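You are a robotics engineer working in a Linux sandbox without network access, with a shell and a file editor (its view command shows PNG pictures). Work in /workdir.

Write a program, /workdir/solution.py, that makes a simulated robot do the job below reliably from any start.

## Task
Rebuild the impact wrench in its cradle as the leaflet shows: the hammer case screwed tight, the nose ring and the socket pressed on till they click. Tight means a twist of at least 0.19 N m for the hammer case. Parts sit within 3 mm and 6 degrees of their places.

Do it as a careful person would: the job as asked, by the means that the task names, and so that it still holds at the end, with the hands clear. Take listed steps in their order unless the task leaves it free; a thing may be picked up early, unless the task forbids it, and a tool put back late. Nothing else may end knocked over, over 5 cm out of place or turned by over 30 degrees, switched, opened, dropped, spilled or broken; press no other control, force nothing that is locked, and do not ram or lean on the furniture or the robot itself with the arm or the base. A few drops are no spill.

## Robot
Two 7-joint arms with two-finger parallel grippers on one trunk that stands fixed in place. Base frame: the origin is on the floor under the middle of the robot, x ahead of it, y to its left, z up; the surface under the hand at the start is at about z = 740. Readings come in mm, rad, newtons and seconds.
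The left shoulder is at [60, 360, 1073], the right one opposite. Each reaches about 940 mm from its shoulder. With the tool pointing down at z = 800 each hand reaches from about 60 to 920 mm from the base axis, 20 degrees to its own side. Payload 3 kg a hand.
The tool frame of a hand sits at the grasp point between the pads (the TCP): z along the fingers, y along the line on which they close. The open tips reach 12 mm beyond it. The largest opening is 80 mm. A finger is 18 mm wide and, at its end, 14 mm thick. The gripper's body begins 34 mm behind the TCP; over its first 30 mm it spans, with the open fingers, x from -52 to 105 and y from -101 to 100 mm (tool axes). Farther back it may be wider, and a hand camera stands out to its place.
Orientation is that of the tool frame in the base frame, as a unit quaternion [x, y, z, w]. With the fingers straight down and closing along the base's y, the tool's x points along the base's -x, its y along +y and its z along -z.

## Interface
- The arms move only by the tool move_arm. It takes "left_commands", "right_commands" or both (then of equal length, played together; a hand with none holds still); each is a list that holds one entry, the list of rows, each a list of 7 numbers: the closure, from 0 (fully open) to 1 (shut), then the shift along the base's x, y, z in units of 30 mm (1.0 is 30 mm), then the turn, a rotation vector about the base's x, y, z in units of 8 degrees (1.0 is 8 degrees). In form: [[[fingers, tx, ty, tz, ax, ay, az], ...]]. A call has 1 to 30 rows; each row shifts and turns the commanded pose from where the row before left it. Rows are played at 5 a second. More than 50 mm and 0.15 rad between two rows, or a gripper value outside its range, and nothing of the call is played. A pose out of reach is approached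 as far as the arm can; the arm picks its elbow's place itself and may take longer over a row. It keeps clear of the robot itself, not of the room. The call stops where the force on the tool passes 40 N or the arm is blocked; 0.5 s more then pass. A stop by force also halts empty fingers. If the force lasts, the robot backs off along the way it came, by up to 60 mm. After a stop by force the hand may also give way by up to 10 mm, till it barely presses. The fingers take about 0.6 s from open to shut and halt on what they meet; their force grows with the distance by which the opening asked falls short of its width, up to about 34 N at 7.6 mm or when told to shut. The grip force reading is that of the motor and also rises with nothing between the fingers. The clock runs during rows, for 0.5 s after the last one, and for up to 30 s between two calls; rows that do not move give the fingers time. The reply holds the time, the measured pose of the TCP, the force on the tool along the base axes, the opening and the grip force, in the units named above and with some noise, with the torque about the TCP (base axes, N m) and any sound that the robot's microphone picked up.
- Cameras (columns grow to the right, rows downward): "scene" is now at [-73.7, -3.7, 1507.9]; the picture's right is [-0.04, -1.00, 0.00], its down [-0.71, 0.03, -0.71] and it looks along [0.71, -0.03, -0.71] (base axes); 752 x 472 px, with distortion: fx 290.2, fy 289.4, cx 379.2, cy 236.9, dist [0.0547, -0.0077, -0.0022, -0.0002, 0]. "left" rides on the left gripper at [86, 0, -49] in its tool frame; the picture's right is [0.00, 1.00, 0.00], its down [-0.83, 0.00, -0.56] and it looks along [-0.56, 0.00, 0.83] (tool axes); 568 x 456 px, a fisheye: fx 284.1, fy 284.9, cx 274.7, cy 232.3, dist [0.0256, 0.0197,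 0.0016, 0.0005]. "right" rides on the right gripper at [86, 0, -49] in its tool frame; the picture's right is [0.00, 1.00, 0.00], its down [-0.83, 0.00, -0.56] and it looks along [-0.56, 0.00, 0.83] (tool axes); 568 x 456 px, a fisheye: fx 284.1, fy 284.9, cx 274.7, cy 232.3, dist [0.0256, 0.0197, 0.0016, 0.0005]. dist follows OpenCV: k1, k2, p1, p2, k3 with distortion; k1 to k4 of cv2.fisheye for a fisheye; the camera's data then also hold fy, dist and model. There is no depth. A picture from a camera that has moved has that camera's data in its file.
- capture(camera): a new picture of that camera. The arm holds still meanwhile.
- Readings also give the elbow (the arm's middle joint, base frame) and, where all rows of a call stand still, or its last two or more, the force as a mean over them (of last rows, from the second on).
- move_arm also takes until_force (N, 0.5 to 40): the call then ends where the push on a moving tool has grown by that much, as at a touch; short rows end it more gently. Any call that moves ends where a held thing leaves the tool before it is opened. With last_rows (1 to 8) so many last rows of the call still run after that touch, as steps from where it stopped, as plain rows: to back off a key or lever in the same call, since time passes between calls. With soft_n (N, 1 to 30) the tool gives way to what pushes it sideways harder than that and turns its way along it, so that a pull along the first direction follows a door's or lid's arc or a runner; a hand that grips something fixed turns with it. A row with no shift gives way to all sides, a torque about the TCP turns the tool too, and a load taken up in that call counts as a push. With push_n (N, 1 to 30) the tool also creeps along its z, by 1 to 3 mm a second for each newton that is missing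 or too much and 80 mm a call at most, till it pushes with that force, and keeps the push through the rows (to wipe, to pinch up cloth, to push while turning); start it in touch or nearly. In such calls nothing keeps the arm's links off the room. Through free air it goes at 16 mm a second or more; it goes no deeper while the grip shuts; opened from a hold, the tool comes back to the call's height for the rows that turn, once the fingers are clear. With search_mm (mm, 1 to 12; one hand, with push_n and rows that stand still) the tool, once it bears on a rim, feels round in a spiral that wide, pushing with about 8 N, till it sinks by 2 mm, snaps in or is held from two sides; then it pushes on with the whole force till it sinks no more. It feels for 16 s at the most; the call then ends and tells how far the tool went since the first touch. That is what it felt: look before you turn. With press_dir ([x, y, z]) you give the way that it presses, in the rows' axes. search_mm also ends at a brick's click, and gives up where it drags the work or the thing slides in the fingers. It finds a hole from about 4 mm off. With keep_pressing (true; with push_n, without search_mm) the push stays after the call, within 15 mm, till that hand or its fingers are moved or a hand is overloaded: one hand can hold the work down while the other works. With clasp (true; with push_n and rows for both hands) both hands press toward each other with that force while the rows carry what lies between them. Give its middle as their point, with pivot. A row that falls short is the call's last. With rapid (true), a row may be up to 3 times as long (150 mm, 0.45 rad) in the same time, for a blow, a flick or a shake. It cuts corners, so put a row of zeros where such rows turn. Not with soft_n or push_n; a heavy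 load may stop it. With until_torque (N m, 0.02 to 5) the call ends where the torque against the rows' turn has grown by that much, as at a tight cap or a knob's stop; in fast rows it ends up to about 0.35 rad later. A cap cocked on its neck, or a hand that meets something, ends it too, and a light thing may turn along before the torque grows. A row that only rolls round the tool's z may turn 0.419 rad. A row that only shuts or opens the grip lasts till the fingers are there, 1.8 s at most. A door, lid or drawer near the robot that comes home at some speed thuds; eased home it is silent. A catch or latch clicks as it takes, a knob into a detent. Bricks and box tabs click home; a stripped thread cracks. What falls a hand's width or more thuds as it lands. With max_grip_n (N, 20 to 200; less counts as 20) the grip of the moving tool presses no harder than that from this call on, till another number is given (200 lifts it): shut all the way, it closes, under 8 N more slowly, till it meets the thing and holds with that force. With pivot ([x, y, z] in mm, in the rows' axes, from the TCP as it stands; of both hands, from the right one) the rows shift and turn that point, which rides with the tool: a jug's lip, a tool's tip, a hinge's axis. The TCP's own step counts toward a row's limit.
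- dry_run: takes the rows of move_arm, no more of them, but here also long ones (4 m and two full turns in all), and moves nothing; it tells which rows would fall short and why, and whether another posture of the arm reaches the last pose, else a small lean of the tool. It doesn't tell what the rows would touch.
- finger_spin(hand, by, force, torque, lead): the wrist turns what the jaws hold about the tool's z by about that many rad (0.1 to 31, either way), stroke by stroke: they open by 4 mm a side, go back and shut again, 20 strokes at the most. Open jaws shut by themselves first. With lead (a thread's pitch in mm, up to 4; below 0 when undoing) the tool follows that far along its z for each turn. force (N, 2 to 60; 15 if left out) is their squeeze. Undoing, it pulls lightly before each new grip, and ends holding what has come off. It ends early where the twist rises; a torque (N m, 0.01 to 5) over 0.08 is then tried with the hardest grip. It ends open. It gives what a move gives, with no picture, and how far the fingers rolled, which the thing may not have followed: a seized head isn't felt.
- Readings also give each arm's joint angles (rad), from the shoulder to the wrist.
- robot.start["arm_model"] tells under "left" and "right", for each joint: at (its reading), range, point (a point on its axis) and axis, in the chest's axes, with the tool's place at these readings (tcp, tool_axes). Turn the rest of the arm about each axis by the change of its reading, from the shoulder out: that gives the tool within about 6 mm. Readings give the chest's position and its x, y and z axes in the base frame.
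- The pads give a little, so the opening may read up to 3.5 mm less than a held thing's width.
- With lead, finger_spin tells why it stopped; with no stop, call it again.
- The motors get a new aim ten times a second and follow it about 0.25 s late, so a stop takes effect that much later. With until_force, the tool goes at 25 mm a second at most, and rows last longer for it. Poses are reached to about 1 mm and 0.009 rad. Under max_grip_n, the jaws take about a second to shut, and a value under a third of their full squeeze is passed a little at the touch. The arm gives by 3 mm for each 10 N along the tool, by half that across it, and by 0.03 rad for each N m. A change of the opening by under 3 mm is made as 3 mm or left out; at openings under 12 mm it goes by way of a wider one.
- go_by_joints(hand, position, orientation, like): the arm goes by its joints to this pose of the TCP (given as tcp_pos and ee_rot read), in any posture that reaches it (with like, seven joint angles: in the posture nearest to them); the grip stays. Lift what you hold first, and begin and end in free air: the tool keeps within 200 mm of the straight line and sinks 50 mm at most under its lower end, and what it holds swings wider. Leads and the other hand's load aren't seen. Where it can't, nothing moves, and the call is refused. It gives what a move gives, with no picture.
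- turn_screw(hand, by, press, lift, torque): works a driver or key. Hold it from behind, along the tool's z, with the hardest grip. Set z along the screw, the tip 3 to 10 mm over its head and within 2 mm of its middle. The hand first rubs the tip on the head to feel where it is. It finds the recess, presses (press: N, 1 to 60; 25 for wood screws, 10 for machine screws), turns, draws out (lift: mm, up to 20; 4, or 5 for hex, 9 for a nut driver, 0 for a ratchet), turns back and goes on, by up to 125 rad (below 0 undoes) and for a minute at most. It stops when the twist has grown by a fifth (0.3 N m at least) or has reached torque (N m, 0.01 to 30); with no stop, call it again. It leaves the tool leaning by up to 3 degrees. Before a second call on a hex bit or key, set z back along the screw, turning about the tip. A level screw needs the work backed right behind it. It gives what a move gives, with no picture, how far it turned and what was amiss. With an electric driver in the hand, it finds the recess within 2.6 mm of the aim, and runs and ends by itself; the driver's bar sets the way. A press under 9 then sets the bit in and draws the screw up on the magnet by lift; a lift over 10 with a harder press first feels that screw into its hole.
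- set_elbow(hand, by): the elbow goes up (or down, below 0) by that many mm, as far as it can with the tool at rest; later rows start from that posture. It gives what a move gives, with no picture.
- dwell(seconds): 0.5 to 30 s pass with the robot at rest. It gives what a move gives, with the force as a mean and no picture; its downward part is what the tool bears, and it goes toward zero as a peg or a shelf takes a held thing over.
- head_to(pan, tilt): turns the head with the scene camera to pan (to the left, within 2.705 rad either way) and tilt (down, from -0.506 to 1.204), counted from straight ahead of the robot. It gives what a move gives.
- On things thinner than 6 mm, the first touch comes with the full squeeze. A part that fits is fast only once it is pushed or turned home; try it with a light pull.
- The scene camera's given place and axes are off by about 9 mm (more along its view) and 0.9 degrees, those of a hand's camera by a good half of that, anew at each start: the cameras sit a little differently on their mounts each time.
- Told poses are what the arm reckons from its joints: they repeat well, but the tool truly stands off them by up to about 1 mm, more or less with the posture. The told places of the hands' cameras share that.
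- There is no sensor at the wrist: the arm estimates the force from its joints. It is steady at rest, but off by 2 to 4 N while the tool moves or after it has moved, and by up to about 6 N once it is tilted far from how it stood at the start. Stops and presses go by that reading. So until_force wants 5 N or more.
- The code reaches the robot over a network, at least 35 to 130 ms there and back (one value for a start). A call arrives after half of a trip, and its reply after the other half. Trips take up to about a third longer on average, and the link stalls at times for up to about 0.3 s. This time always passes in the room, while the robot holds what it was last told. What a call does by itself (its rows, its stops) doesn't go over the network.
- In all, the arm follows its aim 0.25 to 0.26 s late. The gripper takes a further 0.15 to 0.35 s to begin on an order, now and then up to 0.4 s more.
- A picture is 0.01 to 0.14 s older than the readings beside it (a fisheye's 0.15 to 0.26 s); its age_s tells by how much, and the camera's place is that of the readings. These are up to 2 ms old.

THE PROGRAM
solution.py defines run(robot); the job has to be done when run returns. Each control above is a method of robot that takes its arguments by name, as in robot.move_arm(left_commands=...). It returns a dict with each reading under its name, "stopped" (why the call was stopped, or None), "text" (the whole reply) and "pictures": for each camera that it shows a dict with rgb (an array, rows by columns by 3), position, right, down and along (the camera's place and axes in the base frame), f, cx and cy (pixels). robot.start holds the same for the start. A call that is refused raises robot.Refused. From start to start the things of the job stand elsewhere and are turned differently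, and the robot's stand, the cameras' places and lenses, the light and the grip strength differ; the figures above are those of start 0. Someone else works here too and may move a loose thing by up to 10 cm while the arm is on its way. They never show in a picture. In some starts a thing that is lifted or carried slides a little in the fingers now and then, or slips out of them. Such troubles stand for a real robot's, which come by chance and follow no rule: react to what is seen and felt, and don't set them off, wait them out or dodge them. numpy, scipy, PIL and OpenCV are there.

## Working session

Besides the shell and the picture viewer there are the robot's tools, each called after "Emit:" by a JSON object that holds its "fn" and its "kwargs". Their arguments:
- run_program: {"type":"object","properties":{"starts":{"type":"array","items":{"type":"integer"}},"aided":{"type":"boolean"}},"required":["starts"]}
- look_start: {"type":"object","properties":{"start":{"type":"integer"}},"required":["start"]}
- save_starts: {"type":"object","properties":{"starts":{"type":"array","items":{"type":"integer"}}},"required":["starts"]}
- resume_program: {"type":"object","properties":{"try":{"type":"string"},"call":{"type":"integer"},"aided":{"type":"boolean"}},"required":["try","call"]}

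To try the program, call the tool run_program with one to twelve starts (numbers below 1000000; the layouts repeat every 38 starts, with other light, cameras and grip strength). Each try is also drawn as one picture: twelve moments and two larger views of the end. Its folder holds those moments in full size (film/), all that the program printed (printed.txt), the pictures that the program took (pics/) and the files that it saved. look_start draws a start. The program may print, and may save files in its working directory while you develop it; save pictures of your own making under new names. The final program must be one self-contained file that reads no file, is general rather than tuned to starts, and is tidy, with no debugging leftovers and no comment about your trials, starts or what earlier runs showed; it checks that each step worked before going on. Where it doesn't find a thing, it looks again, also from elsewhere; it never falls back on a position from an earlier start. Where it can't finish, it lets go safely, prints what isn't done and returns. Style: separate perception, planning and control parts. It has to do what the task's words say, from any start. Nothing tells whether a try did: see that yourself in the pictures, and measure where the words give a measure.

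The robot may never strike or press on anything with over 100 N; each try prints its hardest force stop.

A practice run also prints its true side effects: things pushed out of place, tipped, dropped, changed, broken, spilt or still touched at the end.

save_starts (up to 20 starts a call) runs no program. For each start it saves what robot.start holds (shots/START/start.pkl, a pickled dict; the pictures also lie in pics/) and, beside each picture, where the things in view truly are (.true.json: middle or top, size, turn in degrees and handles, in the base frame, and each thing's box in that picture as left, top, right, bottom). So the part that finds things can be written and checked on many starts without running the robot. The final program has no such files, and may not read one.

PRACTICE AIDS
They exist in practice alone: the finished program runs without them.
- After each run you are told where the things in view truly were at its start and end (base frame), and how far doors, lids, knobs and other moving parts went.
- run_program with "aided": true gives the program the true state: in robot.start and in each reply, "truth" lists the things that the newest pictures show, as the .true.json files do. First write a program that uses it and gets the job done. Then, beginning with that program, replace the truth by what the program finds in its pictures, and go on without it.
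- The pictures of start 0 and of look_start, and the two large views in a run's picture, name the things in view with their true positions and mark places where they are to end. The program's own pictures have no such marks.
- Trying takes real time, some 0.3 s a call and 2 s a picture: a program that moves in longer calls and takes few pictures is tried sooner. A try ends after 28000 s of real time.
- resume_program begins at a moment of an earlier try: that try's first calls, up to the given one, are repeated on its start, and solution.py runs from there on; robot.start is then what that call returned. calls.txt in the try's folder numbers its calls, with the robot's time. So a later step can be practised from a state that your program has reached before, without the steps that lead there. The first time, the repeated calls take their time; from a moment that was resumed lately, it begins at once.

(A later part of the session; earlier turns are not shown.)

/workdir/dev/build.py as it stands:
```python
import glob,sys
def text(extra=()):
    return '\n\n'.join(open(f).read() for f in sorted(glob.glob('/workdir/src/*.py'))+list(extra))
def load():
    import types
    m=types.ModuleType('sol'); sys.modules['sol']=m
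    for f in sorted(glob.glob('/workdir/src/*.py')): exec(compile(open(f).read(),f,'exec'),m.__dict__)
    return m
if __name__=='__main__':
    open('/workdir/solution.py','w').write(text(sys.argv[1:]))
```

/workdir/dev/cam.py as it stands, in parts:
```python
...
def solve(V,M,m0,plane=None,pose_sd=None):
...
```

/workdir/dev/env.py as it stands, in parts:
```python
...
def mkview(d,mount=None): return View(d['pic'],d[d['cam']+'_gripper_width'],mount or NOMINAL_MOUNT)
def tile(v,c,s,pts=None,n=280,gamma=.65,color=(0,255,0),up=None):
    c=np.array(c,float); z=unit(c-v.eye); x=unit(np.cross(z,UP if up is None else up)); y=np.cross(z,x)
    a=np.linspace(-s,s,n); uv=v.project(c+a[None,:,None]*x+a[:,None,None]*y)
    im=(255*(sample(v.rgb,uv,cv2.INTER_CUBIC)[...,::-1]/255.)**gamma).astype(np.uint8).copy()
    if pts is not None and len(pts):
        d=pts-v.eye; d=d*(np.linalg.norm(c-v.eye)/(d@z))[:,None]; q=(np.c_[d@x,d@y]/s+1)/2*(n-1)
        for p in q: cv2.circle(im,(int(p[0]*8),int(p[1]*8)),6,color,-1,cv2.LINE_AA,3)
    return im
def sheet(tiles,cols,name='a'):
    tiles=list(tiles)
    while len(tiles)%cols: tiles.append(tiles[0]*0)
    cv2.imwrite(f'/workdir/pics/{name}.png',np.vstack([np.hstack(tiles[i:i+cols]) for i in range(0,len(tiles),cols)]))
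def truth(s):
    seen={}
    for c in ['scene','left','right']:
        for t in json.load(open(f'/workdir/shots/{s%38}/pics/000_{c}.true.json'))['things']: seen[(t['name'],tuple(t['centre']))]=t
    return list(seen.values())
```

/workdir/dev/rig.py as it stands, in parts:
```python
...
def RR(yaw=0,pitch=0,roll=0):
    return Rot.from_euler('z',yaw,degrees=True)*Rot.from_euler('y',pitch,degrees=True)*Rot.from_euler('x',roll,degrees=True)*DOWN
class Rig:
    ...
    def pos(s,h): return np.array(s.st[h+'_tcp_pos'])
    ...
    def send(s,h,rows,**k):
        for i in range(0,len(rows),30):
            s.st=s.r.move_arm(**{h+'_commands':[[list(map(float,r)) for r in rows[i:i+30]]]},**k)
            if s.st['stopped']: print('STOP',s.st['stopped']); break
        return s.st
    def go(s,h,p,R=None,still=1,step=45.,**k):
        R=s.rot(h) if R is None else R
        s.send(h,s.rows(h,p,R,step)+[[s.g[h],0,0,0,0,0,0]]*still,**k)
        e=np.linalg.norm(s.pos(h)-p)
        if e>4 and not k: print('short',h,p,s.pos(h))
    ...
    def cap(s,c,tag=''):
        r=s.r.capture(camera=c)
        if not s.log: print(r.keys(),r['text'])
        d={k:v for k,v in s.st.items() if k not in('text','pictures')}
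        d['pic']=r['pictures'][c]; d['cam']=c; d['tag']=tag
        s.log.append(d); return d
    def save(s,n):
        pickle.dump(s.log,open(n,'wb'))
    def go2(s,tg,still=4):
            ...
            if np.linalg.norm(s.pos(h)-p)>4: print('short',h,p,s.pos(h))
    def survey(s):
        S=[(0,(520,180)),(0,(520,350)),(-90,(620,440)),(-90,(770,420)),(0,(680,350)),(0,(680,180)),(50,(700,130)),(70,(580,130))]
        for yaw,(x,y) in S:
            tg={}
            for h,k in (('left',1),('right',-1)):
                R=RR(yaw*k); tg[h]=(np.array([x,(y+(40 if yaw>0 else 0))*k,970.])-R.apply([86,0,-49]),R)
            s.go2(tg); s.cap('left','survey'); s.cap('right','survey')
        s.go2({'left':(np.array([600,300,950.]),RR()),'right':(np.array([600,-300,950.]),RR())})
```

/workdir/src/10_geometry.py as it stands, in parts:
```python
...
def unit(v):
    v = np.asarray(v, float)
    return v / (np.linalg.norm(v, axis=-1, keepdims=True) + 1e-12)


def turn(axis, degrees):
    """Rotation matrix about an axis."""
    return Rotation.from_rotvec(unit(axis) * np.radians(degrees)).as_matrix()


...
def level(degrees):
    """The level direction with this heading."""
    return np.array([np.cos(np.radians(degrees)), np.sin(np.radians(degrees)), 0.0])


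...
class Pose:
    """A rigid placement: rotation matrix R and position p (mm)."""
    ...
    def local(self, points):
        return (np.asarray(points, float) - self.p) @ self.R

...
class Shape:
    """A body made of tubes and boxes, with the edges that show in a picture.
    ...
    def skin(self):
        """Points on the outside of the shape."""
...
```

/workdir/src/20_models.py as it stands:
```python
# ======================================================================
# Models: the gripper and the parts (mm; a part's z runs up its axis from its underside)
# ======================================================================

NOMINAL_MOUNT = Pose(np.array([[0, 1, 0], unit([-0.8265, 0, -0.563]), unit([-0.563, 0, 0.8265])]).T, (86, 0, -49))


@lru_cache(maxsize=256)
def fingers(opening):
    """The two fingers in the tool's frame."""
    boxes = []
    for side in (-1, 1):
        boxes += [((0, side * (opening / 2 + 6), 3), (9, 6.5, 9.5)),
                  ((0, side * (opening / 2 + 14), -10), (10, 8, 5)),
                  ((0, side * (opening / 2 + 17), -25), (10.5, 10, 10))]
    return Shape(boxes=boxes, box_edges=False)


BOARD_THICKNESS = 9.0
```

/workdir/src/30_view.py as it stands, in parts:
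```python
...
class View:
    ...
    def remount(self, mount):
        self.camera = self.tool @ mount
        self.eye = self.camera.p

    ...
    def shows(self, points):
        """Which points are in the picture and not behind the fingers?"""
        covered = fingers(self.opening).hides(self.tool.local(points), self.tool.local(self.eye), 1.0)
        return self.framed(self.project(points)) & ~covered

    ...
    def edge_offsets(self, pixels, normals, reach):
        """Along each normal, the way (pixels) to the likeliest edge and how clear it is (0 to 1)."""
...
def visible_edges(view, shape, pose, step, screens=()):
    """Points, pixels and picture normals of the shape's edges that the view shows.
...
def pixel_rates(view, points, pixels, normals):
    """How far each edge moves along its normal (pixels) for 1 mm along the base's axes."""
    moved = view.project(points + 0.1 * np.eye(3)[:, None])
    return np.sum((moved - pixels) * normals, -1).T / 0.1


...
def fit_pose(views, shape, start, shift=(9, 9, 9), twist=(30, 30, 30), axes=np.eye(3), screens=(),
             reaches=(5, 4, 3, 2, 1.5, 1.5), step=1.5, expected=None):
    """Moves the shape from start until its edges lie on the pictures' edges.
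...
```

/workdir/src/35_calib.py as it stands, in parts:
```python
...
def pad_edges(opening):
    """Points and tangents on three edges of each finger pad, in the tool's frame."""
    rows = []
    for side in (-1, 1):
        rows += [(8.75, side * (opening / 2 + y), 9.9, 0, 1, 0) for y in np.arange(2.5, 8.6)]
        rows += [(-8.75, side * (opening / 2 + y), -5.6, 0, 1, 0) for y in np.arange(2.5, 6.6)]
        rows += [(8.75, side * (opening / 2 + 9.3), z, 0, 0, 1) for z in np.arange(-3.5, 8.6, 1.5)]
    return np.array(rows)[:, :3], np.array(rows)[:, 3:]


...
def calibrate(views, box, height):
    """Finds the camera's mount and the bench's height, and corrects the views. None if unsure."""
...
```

```bash
cd /workdir; sed -i 's/, 9.9, 0, 1, 0/, 9.7, 0, 1, 0/; s/, -5.6, 0, 1, 0/, -5.4, 0, 1, 0/' src/35_calib.py; python3 - <<'E'
s=open('dev/rig.py').read()
s=s[:s.index('    def survey(s):')]+'''    def survey(s,yc=0):
        S=[(0,0,520,170,10),(0,0,520,370,80),(-90,0,620,470,45),(-90,0,770,430,80),(0,-15,690,370,10),(0,-15,690,180,80),(50,0,700,170,45),(70,0,580,170,80)]
        for yaw,pitch,x,y,w in S:
            tg={}
            for h,k in (('left',1),('right',-1)):
                s.g[h]=1-w/80
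                R=RR(yaw*k,pitch); tg[h]=(np.array([x,yc+y*k,970.])-R.apply([86,0,-49]),R)
            s.go2(tg,still=5); s.cap('left','survey'); s.cap('right','survey')
        s.go2({'left':(np.array([600,300,950.]),RR()),'right':(np.array([600,-350,950.]),RR())})
'''
s=s.replace("        if not s.log: print(r.keys(),r['text'])\n","")
open('dev/rig.py','w').write(s)
E
cat > solution.py <<'E'
import sys,os,time; sys.path.insert(0,'/workdir/dev')
from rig import *
np.set_printoptions(precision=1,suppress=True)
def run(robot):
    t0=time.time(); g=Rig(robot)
    T=robot.start['truth']; T=T['things'] if isinstance(T,dict) else T
    g.survey()
    def closeup(h,c,z,tag,views):
        for yaw,pitch,dist in views:
            R=RR(yaw,pitch); cam=np.array(c)-R.apply([-.68,0,.73])*dist
            p=cam-R.apply([86,0,-49]); p[2]+=max(0,z-p[2])
            g.go(h,[*g.pos(h)[:2],900],still=0); g.go(h,[*p[:2],900],R,still=0)
            g.go(h,p,R,still=5); g.cap(h,tag)
        g.go(h,[*g.pos(h)[:2],910],still=0)
    for h,k in(('left',1),('right',-1)):
        closeup(h,(650,0,800),865,'housing',[(0,0,130),(0,15,140),(-45*k,0,130),(-90*k,-10,130),(30*k,0,130)])
        g.go(h,[600,300*k,950],RR())
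    for t in T:
        c=np.array(t['centre']); h='left' if c[1]>-50 else 'right'; k=1 if h=='left' else -1
        if t['name'].split()[-1] in('stator','rotor','shaft','anvil','case','hammer','seat') or t['name']=='ring gear':
            z=max(t['foot_top_z'][1]+20,800)
            closeup(h,c,z,t['name'],[(0,-15,110),(-80*k,-20,110),(50*k,-10,110)])
    closeup('right',(745,-405,755),800,'socket',[(0,-15,110),(80,-20,110),(-50,-10,110),(130,-10,110)])
    g.save('e.pkl')
    h='left'; g.go(h,[640,200,850],RR(),still=3); c=g.pos(h); rng=np.random.default_rng(0)
    for d,n in [([20,0,0],1),([-20,0,0],1),([0,20,0],1),([0,-20,0],1),([0,0,20],1),([0,0,-20],1),([5,0,0],5),([-5,0,0],5),([0,5,0],5),([0,-5,0],5),([0,0,5],5),([0,0,-5],5),([0,0,-10],10),([0,0,10],10)]+[([0,.2,0],1)]*6+[([.2,0,0],1)]*6:
        g.send(h,[[0,*(np.array(d)/30/n),0,0,0]]*n+[[0]*7]*2); c=c+d; print(d,g.pos(h)-c,end=' | ')
    print('real',time.time()-t0)
E
```

```text
(no output)
```

Emit:
{"fn": "run_program", "kwargs": {"starts": [1], "aided": true}}

```text
start 1: the program ran to its end; ended at 304 s after 217 calls; force stops 0; side effects: none; picture: runs/009_start1/film.png
truly, at the start (base frame, mm): copper wound stator middle [614.0, 355.0, 765.0], turned 140.0 degrees; magnet rotor middle [672.0, 159.0, 781.0], turned 108.0 degrees; bearing plate middle [782.0, 142.0, 753.0], turned -104.0 degrees; planet carrier middle [838.0, 285.0, 755.0], turned -169.0 degrees; brass planet gear middle [778.0, 324.0, 758.0], turned -94.0 degrees; brass planet gear middle [785.0, 284.0, 758.0], turned -94.0 degrees; brass planet gear middle [772.0, 246.0, 758.0], turned -94.0 degrees; ring gear middle [612.0, 193.0, 756.0], turned -164.0 degrees; cam shaft middle [726.0, 357.0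, 774.0], turned -96.0 degrees; brass spring seat middle [624.0, -197.0, 761.0], turned -92.0 degrees; blue spring middle [577.0, -169.0, 760.0], turned -170.0 degrees; impact hammer middle [598.0, -356.0, 764.0], turned -166.0 degrees; winged anvil middle [532.0, -273.0, 749.0], turned 109.0 degrees; white thrust washer middle [689.0, -261.0, 758.0], turned -92.0 degrees; hammer case middle [795.0, -179.0, 778.0], turned 21.0 degrees; rubber nose ring middle [765.0, -312.0, 754.0], turned -92.0 degrees
truly, at the end (base frame, mm): copper wound stator middle [614.0, 355.0, 765.0], turned 140.0 degrees; magnet rotor middle [672.0, 159.0, 781.0], turned 108.0 degrees; bearing plate middle [782.0, 142.0, 753.0], turned -104.0 degrees; planet carrier middle [838.0, 285.0, 755.0], turned -169.0 degrees; brass planet gear middle [778.0, 324.0, 758.0], turned -94.0 degrees; brass planet gear middle [785.0, 284.0, 758.0], turned -94.0 degrees; brass planet gear middle [772.0, 246.0, 758.0], turned -94.0 degrees; ring gear middle [612.0, 193.0, 756.0], turned -164.0 degrees; cam shaft middle [726.0, 357.0, 774.0], turned -96.0 degrees; brass spring seat middle [624.0, -197.0, 761.0], turned -92.0 degrees; blue spring middle [577.0, -169.0, 760.0], turned -170.0 degrees; impact hammer middle [598.0, -356.0, 764.0], turned -166.0 degrees; winged anvil middle [532.0, -273.0, 749.0], turned 109.0 degrees; white thrust washer middle [689.0, -261.0, 758.0], turned -92.0 degrees; hammer case middle [795.0, -179.0, 778.0], turned 21.0 degrees; rubber nose ring middle [765.0, -312.0, 754.0], turned -92.0 degrees
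short right [np.float64(650.4), np.float64(-10.8), 900] [650.3 -10.3 895.7]
[20, 0, 0] [-0.7 -0.1 -0.3] | [-20, 0, 0] [-0.3 -0.2  0. ] | [0, 20, 0] [-0.3 -0.6 -0.4] | [0, -20, 0] [-0.5 -0.7 -0.2] | [0, 0, 20] [-0.1 -0.1  0.3] | [0, 0, -20] [-0.3 -0.1 -0.2] | [5, 0, 0] [-0.7 -0.1  0.2] | [-5, 0, 0] [-0.1  0.   0.3] | [0, 5, 0] [-0.1 -0.7  0. ] | [0, -5, 0] [-0.1  0.   0.2] | [0, 0, 5] [-0.2 -0.9 -0.3] | [0, 0, -5] [-0.3 -0.6  0.2] | [0, 0, -10] [ 0.  -0.4 -0.3] | [0, 0, 10] [-0.5 -0.7 -0.6] | [0, 0.2, 0] [-0.5 -0.8 -0.6] | [0, 0.2, 0] [-0.4 -1.1 -0.6] | [0, 0.2, 0] [-0.5 -0.1 -0.4] | [0, 0.2, 0] [-0.6 -0.3 -0.4] | [0, 0.2, 0] [-0.6 -0.5 -0.4] | [0, 0.2, 0] [-0.6 -0.7 -0.4] | [0.2, 0, 0] [-0.8 -0.7 -0.4] | [0.2, 0, 0] [ 0.1 -0.9 -0.6] | [0.2, 0, 0] [-0.1 -0.9 -0.5] | [0.2, 0, 0] [-0.3 -0.9 -0.5] | [0.2, 0, 0] [-0.6 -0.9 -0.5] | [0.2, 0, 0] [-0.8 -0.9 -0.5] | real 133.00507521629333
```

```bash
cd /workdir/dev; cat > prep.py <<'E'
from env import *
def load(f,yc=0):
    c=f+'.cal'
    L=pickle.load(open(f,'rb'))
    if os.path.exists(c): C=pickle.load(open(c,'rb'))
    else:
        C={}
        for h,box in(('left',(470,950,yc-50,yc+550)),('right',(470,950,yc-550,yc+50))):
            I=[i for i,d in enumerate(L) if d['cam']==h and d['tag']=='survey']
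            V=[mkview(L[i]) for i in I]
            m,z=calibrate(V,box,740); C[h]=(m.R,m.p,z,{i:(v.tool.R,v.tool.p) for i,v in zip(I,V)})
        pickle.dump(C,open(c,'wb'))
    for i,d in enumerate(L):
        R,p,z,T=C[d['cam']]; m=Pose(R,p); v=mkview(d,m); v.tag=d['tag']; v.hand=d['cam']; v.table=z
        if i in T: v.tool=Pose(*T[i]); v.remount(m)
        d['v']=v
    return [d['v'] for d in L]
E
cat > t7.py <<'E'
from prep import *
V=load('../runs/009_start1/e.pkl'); print({v.hand:v.table for v in V})
tr={t['name']:t['centre'] for t in truth(1)}; sz={t['name']:max(t['size']) for t in truth(1)}
tr['housing']=(650,0,790);sz['housing']=70;tr['socket']=(745,-405,755);sz['socket']=100
T=[tile(v,tr[v.tag],sz[v.tag]*.6+2,n=280) for v in V if v.tag not in('survey','brass spring seat') ]
print([v.tag for v in V if v.tag!='survey'])
sheet(T[:5]+T[10:],6)
E
python3 t7.py
```

```text
{'left': 739.5000000000013, 'right': 740.7000000000015}
['housing', 'housing', 'housing', 'housing', 'housing', 'housing', 'housing', 'housing', 'housing', 'housing', 'copper wound stator', 'copper wound stator', 'copper wound stator', 'magnet rotor', 'magnet rotor', 'magnet rotor', 'ring gear', 'ring gear', 'ring gear', 'cam shaft', 'cam shaft', 'cam shaft', 'brass spring seat', 'brass spring seat', 'brass spring seat', 'impact hammer', 'impact hammer', 'impact hammer', 'winged anvil', 'winged anvil', 'winged anvil', 'hammer case', 'hammer case', 'hammer case', 'socket', 'socket', 'socket', 'socket']
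```

View /workdir/pics/a.png

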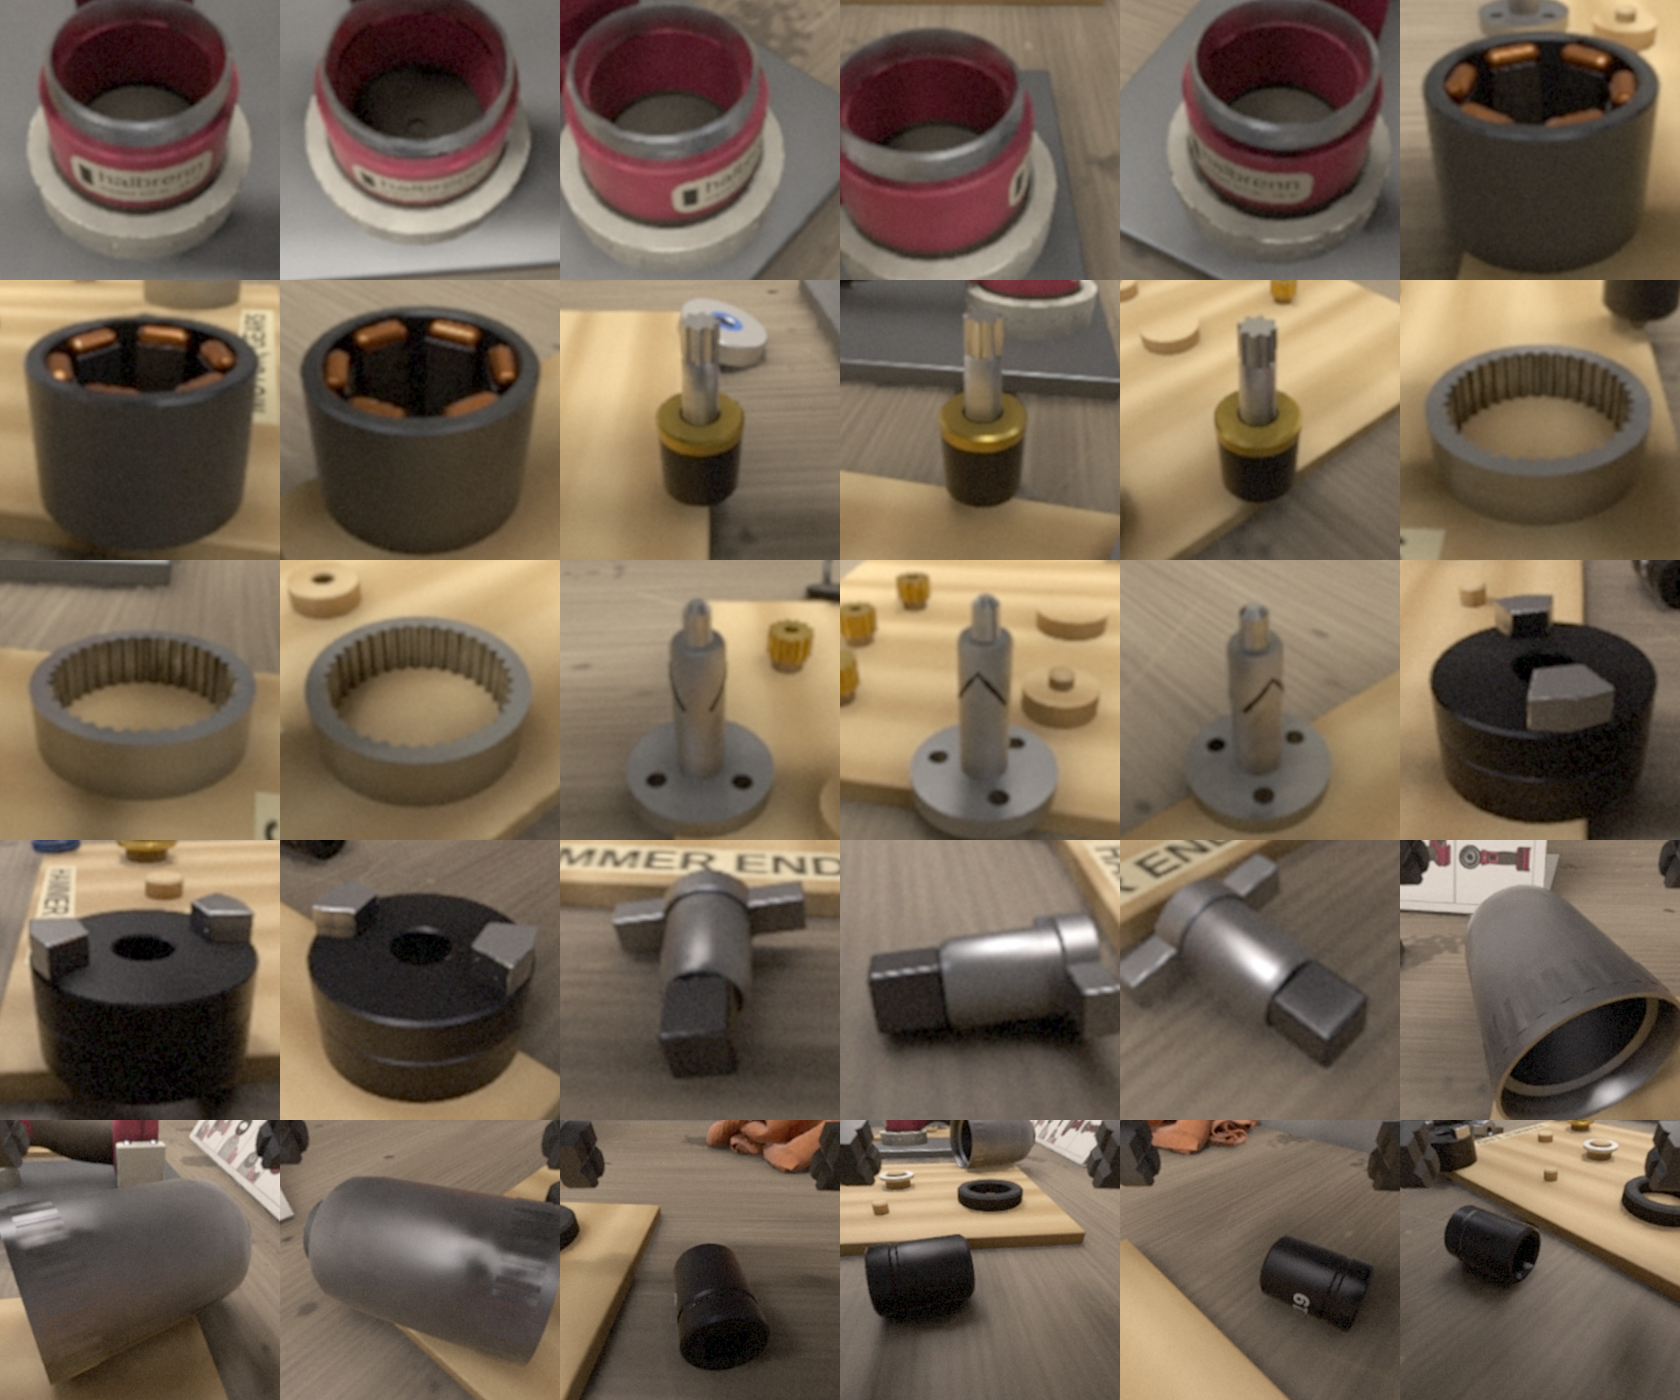

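```bash
cd /workdir/src; python3 - <<'E'
s=open('20_models.py').read()
s=s[:s.index('BOARD_THICKNESS')]+'''BOARD_THICKNESS = 9.0
PIN_CIRCLE = 13.0
PINS = [PIN_CIRCLE * level(a)[:2] for a in (0, 120, 240)]

SHAPES = {
    "stator": Shape(tubes=[(19.5, 23, 0, 32), (13.2, 19.5, 2, 29)],
                    rims=[(23, 0), (23, 32), (19.7, 32)], walls=[(23, 0, 23, 32)]),
    "rotor": Shape(tubes=[(0, 4, 0, 7), (0, 12.5, 7, 35), (0, 5, 35, 53), (0, 5.5, 53, 64)],
                   rims=[(12.5, 7), (12.5, 31), (12.5, 35), (5, 35), (5.2, 64), (4, 0)],
                   walls=[(12.5, 7, 12.5, 35), (5, 35, 5, 53), (5.4, 53, 5.4, 64), (4, 0, 4, 7)]),
    "plate": Shape(tubes=[(5.5, 24.5, 0, 12)],
                   rims=[(24.5, 0), (24.5, 12), (9.5, 12), (5.5, 12)], walls=[(24.5, 0, 24.5, 12)]),
    "carrier": Shape(tubes=[(5.7, 19, 0, 4)] + [(0, 2, 4, 19, *p) for p in PINS],
                     rims=[(19, 0), (19, 4), (5.7, 4), (5.7, 0)] + [(1.8, 19, *p) for p in PINS],
                     walls=[(2, 4, 2, 19, *p) for p in PINS]),
    "planet": Shape(tubes=[(2.5, 6.7, 0, 9)], rims=[(6.7, 0), (6.6, 9), (2.5, 9)], walls=[(7, 0, 7, 9)]),
    "ring gear": Shape(tubes=[(20.5, 24.5, 0, 14)], rims=[(24.5, 0), (24.5, 14), (20.5, 14), (20.5, 0)],
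                       walls=[(24.5, 0, 24.5, 14)]),
    "cam shaft": Shape(tubes=[(0, 18.5, 0, 4), (0, 6, 4, 42), (0, 3, 42, 50)],
                       rims=[(18.5, 0), (18.5, 4), (6, 4), (6, 42), (2.5, 50)] + [(2.6, 4, *p) for p in PINS],
                       walls=[(6, 4, 6, 42), (3, 42, 3, 49)]),
    "seat": Shape(tubes=[(6.5, 16, 0, 3), (6.5, 8.5, 3, 8)],
                  rims=[(16, 0), (16, 3), (8.5, 3), (8.5, 8), (6.5, 8)], walls=[(8.5, 3, 8.5, 8)]),
    "spring": Shape(tubes=[(9.5, 14, 0, 22)], rims=[(13.5, 1), (13.5, 21), (9.7, 21), (9.7, 1)],
                    walls=[(14, 2, 14, 20)]),
    "hammer": Shape(tubes=[(6.5, 23.5, 0, 22)], boxes=[((s * 18.5, 0, 25.5), (4.5, 5.5, 3.5)) for s in (-1, 1)],
                    rims=[(23.5, 0), (23.5, 22), (6.5, 22)], walls=[(23.5, 0, 23.5, 22)]),
    "anvil": Shape(tubes=[(0, 10.5, 0, 7), (0, 9, 7, 30)],
                   boxes=[((0, s * 15.5, 3.5), (3.5, 5.5, 3.5)) for s in (-1, 1)] + [((0, 0, 36.5), (6.3, 6.3, 6.5))],
                   rims=[(10.5, 0), (10.5, 7), (9, 30)], walls=[(9, 7, 9, 30), (10.5, 0, 10.5, 7)]),
    "washer": Shape(tubes=[(9.7, 15, 0, 3)], rims=[(15, 0), (15, 3), (9.7, 3)]),
    "case": Shape(tubes=[(27, 30, 0, 12), (25, 30, 12, 76), (10, 26, 76, 83), (10, 17, 83, 94)],
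                  rims=[(30, 0), (27.5, 0), (29, 76), (22, 83), (17, 83), (17, 94), (10, 94)],
                  walls=[(30, 0, 29, 76), (17, 83, 17, 94)]),
    "nose ring": Shape(tubes=[(17, 25, 0, 11)], rims=[(24.5, 0.5), (24.5, 10), (17.5, 10.5), (17.3, 0.5)],
                       walls=[(25, 1, 25, 10)]),
    "socket": Shape(tubes=[(7, 14, 0, 15), (10, 14, 15, 38)], rims=[(14, 0), (14, 38)], walls=[(14, 0, 14, 38)]),
    "housing": Shape(tubes=[(25, 27.5, -8, 0), (23.7, 30.5, -50, -8), (31, 39, -52, -42)],
                     rims=[(27.5, 0), (25.5, 0), (27.5, -8), (30.5, -9), (39, -42), (31, -42), (39, -52)],
                     walls=[(27.5, -8, 27.5, 0), (30.5, -42, 30.5, -9)]),
}
'''
open('20_models.py','w').write(s)
E
cd ../dev; cat > shp.py <<'E'
from prep import *
def rimfit(views,shape,pose,screens=(),reach=2.5):
    out=[]
    for kind,arr in(('rim',shape.rims),('wall',shape.walls)):
        for r in arr:
            s=Shape(tubes=shape.tubes,boxes=shape.boxes,box_edges=False,**{kind+'s':[r]})
            A=[];G=[];C=[]
            for v in views:
                P,px,n=visible_edges(v,s,pose,1.,screens)
                if not len(P): continue
                g,c=v.edge_offsets(px,n,reach); J=pixel_rates(v,P,px,n)
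                q=pose.local(P)-[r[-2],r[-1],0]; q[:,2]=0; rad=unit(q)@pose.R.T
                A.append(np.c_[np.sum(J*rad,1),J@pose.axis]);G.append(g);C.append(c)
            if not A: out.append(f'{kind}{r[:2]}:-'); continue
            A=np.vstack(A);G=np.concatenate(G);C=np.concatenate(C); x=np.zeros(2)
            for w in(1.5,1,.7,.7):
                W=C/(1+((G-A@x)/w)**2)**2; x=np.linalg.solve((A.T*W)@A+np.eye(2)*.3,(A.T*W)@G)
            sc=np.mean(C*np.exp(-((G-A@x)/.9)**2))
            out.append(f'{kind[0]}({r[0]:g},{r[1]:g}{"*" if r[-1] or r[-2] else ""})>({r[0]+x[0]:.2f},{r[1]+x[1]:.2f}) q{sc:.2f}')
    print('   ','  '.join(out))
def search(V,shape,pose,yaws=(0,),**k):
    return max((fit_pose(V,shape,Pose(pose.R@turn(UP,y),pose.p),**k) for y in yaws),key=lambda f:f.score)
def show(V,shape,pose,n=280,screens=()):
    c=pose(shape.skin.mean(0)); s=np.linalg.norm(pose(shape.skin)-c,axis=1).max()*1.05+1
    return [tile(v,c,s,visible_edges(v,shape,pose,1.5,screens)[0],n=n) for v in V]
E
cat > t8.py <<'E'
from shp import *
import shutil
N={'stator':'copper wound stator','rotor':'magnet rotor','plate':'bearing plate','carrier':'planet carrier','planet':'brass planet gear','ring gear':'ring gear','cam shaft':'cam shaft','seat':'brass spring seat','spring':'blue spring','hammer':'impact hammer','anvil':'winged anvil','washer':'white thrust washer','nose ring':'rubber nose ring'}
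D={1:load('../runs/009_start1/e.pkl'),12:load('../runs/008_start12/e.pkl')}
T=[]
for n,tn in N.items():
    if len(sys.argv)>1 and n not in sys.argv[1:]: continue
    done=False
    for s in(1,12):
        t=[t for t in truth(s) if t['name']==tn][0]
        if t['tilt']>2: continue
        c=np.array(t['centre']); V=[v for v in D[s] if v.tag==tn and np.linalg.norm(v.eye-c)<175 and v.shows(c[None])[0]]
        if len(V)<2: continue
        V+=[v for v in D[s] if v.tag=='survey' and v.hand==V[0].hand and np.linalg.norm(v.eye-c)<260 and v.shows(c[None])[0]]
        z=round(c[2]-t['size'][2]/2); z={750:749,748:749,739:740,741:740,753:754,756:757}.get(z,z)+V[0].table-740
        f=search(V,SHAPES[n],Pose(None,[c[0],c[1],z]),yaws=range(0,180,15) if n in('carrier','cam shaft','hammer','anvil') else(0,),shift=(9,9,.03),twist=(.1,.1,30))
        print(n,s,len(V),f.pose.p-[c[0],c[1],z],z,round(f.pose.yaw),t['yaw'],round(f.score,2)); rimfit(V,SHAPES[n],f.pose)
        if not done: T+=show(V[:2],SHAPES[n],f.pose); done=True
sheet(T,6)
E
python3 t8.py
```

```text
stator 1 5 [-0.11 -0.29 -0.02] 748.5000000000014 0 140.0 0.43
    r(23,0)>(22.81,0.84) q0.71  r(23,32)>(22.76,31.76) q0.58  r(19.7,32)>(19.20,31.83) q0.48  w(23,0)>(22.83,0.00) q0.70
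stator 12 4 [-1.    0.62 -0.  ] 739.1000000000013 -1 111.0 0.52
    r(23,0)>(22.83,0.01) q0.78  r(23,32)>(22.81,31.47) q0.49  r(19.7,32)>(19.52,31.97) q0.62  w(23,0)>(22.89,0.00) q0.60
rotor 1 6 [-0.99  0.   -0.  ] 748.5000000000014 0 108.0 0.4
    r(12.5,7)>(11.81,8.49) q0.53  r(12.5,31)>(12.37,30.94) q0.52  r(12.5,35)>(12.53,34.88) q0.50  r(5,35)>(5.31,35.03) q0.54  r(5.2,64)>(4.72,63.89) q0.32  rim[4. 0.]:-  w(12.5,7)>(12.19,7.00) q0.63  w(5,35)>(4.86,35.00) q0.51  w(5.4,53)>(4.79,53.00) q0.62  wall[4. 0.]:-
rotor 12 6 [-0.87  0.24  0.  ] 748.1000000000013 0 -112.0 0.44
    r(12.5,7)>(12.24,8.97) q0.71  r(12.5,31)>(12.54,30.98) q0.56  r(12.5,35)>(12.35,35.36) q0.40  r(5,35)>(5.29,35.02) q0.57  r(5.2,64)>(4.79,63.56) q0.37  rim[4. 0.]:-  w(12.5,7)>(12.30,7.00) q0.59  w(5,35)>(5.00,35.00) q0.60  w(5.4,53)>(4.82,53.00) q0.77  wall[4. 0.]:-
plate 12 3 [-0.19  0.01 -0.  ] 748.1000000000013 0 -137.0 0.3
    r(24.5,0)>(24.25,-0.56) q0.26  r(24.5,12)>(23.57,11.50) q0.61  r(9.5,12)>(9.41,11.68) q0.71  r(5.5,12)>(5.35,11.59) q0.63  w(24.5,0)>(23.98,0.00) q0.31
carrier 12 3 [-0.27 -0.33  0.  ] 748.1000000000013 105 133.0 0.47
    r(19,0)>(18.96,0.72) q0.66  r(19,4)>(19.09,3.92) q0.56  r(5.7,4)>(5.62,4.47) q0.42  r(5.7,0)>(5.36,0.79) q0.46  r(1.8,19*)>(1.99,18.76) q0.52  r(1.8,19*)>(1.63,18.87) q0.25  r(1.8,19*)>(1.79,18.97) q0.19  w(2,4*)>(1.86,4.00) q0.44  w(2,4*)>(1.94,4.00) q0.36  w(2,4*)>(2.16,4.00) q0.36
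planet 12 8 [-0.81  0.2   0.  ] 753.1000000000013 0 -92.0 0.4
    r(6.7,0)>(7.07,-0.09) q0.46  r(6.6,9)>(6.74,9.06) q0.37  r(2.5,9)>(2.27,9.24) q0.70  w(7,0)>(7.37,0.00) q0.61
ring gear 1 6 [-0.51  0.28 -0.01] 748.5000000000014 0 -164.0 0.44
    r(24.5,0)>(24.25,0.30) q0.55  r(24.5,14)>(24.36,13.76) q0.67  r(20.5,14)>(19.83,13.78) q0.64  r(20.5,0)>(20.01,0.49) q0.65  w(24.5,0)>(24.17,0.00) q0.57
cam shaft 1 6 [-0.92  0.04  0.01] 748.5000000000014 106 -96.0 0.36
    r(18.5,0)>(18.46,0.18) q0.49  r(18.5,4)>(18.56,6.06) q0.57  r(6,4)>(5.50,5.54) q0.59  r(6,42)>(5.74,41.75) q0.41  r(2.5,50)>(2.26,49.90) q0.29  r(2.6,4*)>(2.35,3.70) q0.29  r(2.6,4*)>(2.36,3.48) q0.17  r(2.6,4*)>(2.45,4.68) q0.41  w(6,4)>(5.84,4.00) q0.62  w(3,42)>(2.89,42.00) q0.30
cam shaft 12 5 [-0.24 -0.2   0.01] 748.1000000000013 107 16.0 0.52
    r(18.5,0)>(18.52,-0.54) q0.59  r(18.5,4)>(18.57,4.93) q0.66  r(6,4)>(5.86,5.25) q0.71  r(6,42)>(5.70,41.93) q0.49  r(2.5,50)>(2.54,49.13) q0.45  r(2.6,4*)>(2.28,6.10) q0.52  r(2.6,4*)>(2.56,3.92) q0.48  r(2.6,4*)>(2.45,4.18) q0.37  w(6,4)>(5.92,4.00) q0.59  w(3,42)>(2.88,42.00) q0.59
seat 1 6 [ 0.61 -0.66 -0.01] 757.7000000000016 -1 -92.0 0.43
    r(16,0)>(15.68,0.35) q0.60  r(16,3)>(15.83,2.90) q0.54  r(8.5,3)>(8.91,3.81) q0.59  r(8.5,8)>(8.56,7.97) q0.31  r(6.5,8)>(6.52,7.63) q0.63  w(8.5,3)>(8.86,3.00) q0.41
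seat 12 7 [ 0.57 -0.6  -0.01] 757.3000000000015 0 -90.0 0.52
    r(16,0)>(15.87,0.64) q0.45  r(16,3)>(15.86,2.81) q0.57  r(8.5,3)>(8.75,3.41) q0.64  r(8.5,8)>(8.29,6.96) q0.41  r(6.5,8)>(6.47,7.84) q0.68  w(8.5,3)>(8.51,3.00) q0.31
spring 12 6 [ 0.45 -0.68  0.  ] 749.3000000000015 0 -84.0 0.54
    rim[13.5  1. ]:-  rim[13.5 21. ]:-  r(9.7,21)>(10.12,20.88) q0.65  r(9.7,1)>(9.96,2.19) q0.64  w(14,2)>(13.87,2.00) q0.82
hammer 1 5 [ 0.67 -0.77  0.  ] 749.7000000000016 14 -166.0 0.43
    r(23.5,0)>(23.23,0.66) q0.65  r(23.5,22)>(23.36,21.92) q0.61  r(6.5,22)>(6.54,22.34) q0.65  w(23.5,0)>(23.22,-0.00) q0.79
hammer 12 4 [ 0.47 -0.83  0.01] 740.3000000000015 10 -172.0 0.46
    r(23.5,0)>(23.16,0.31) q0.75  r(23.5,22)>(23.39,22.21) q0.60  r(6.5,22)>(6.71,22.43) q0.51  w(23.5,0)>(23.17,0.00) q0.66
anvil 12 5 [ 0.48 -0.72  0.  ] 740.3000000000015 84 83.0 0.45
    r(10.5,0)>(10.33,0.65) q0.59  r(10.5,7)>(10.34,7.17) q0.44  r(9,30)>(8.43,30.47) q0.47  w(9,7)>(8.87,7.00) q0.62  w(10.5,0)>(10.32,0.00) q0.47
washer 12 5 [ 0.46 -0.54  0.  ] 757.3000000000015 0 -90.0 0.63
    r(15,0)>(14.78,1.01) q0.71  r(15,3)>(14.83,3.37) q0.75  r(9.7,3)>(9.62,2.82) q0.72
nose ring 12 4 [ 0.98 -0.36  0.  ] 749.3000000000015 0 -90.0 0.57
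    rim[24.5  0.5]:-  rim[24.5 10. ]:-  rim[17.5 10.5]:-  r(17.3,0.5)>(16.78,1.29) q0.62  w(25,1)>(24.84,1.00) q0.63
```

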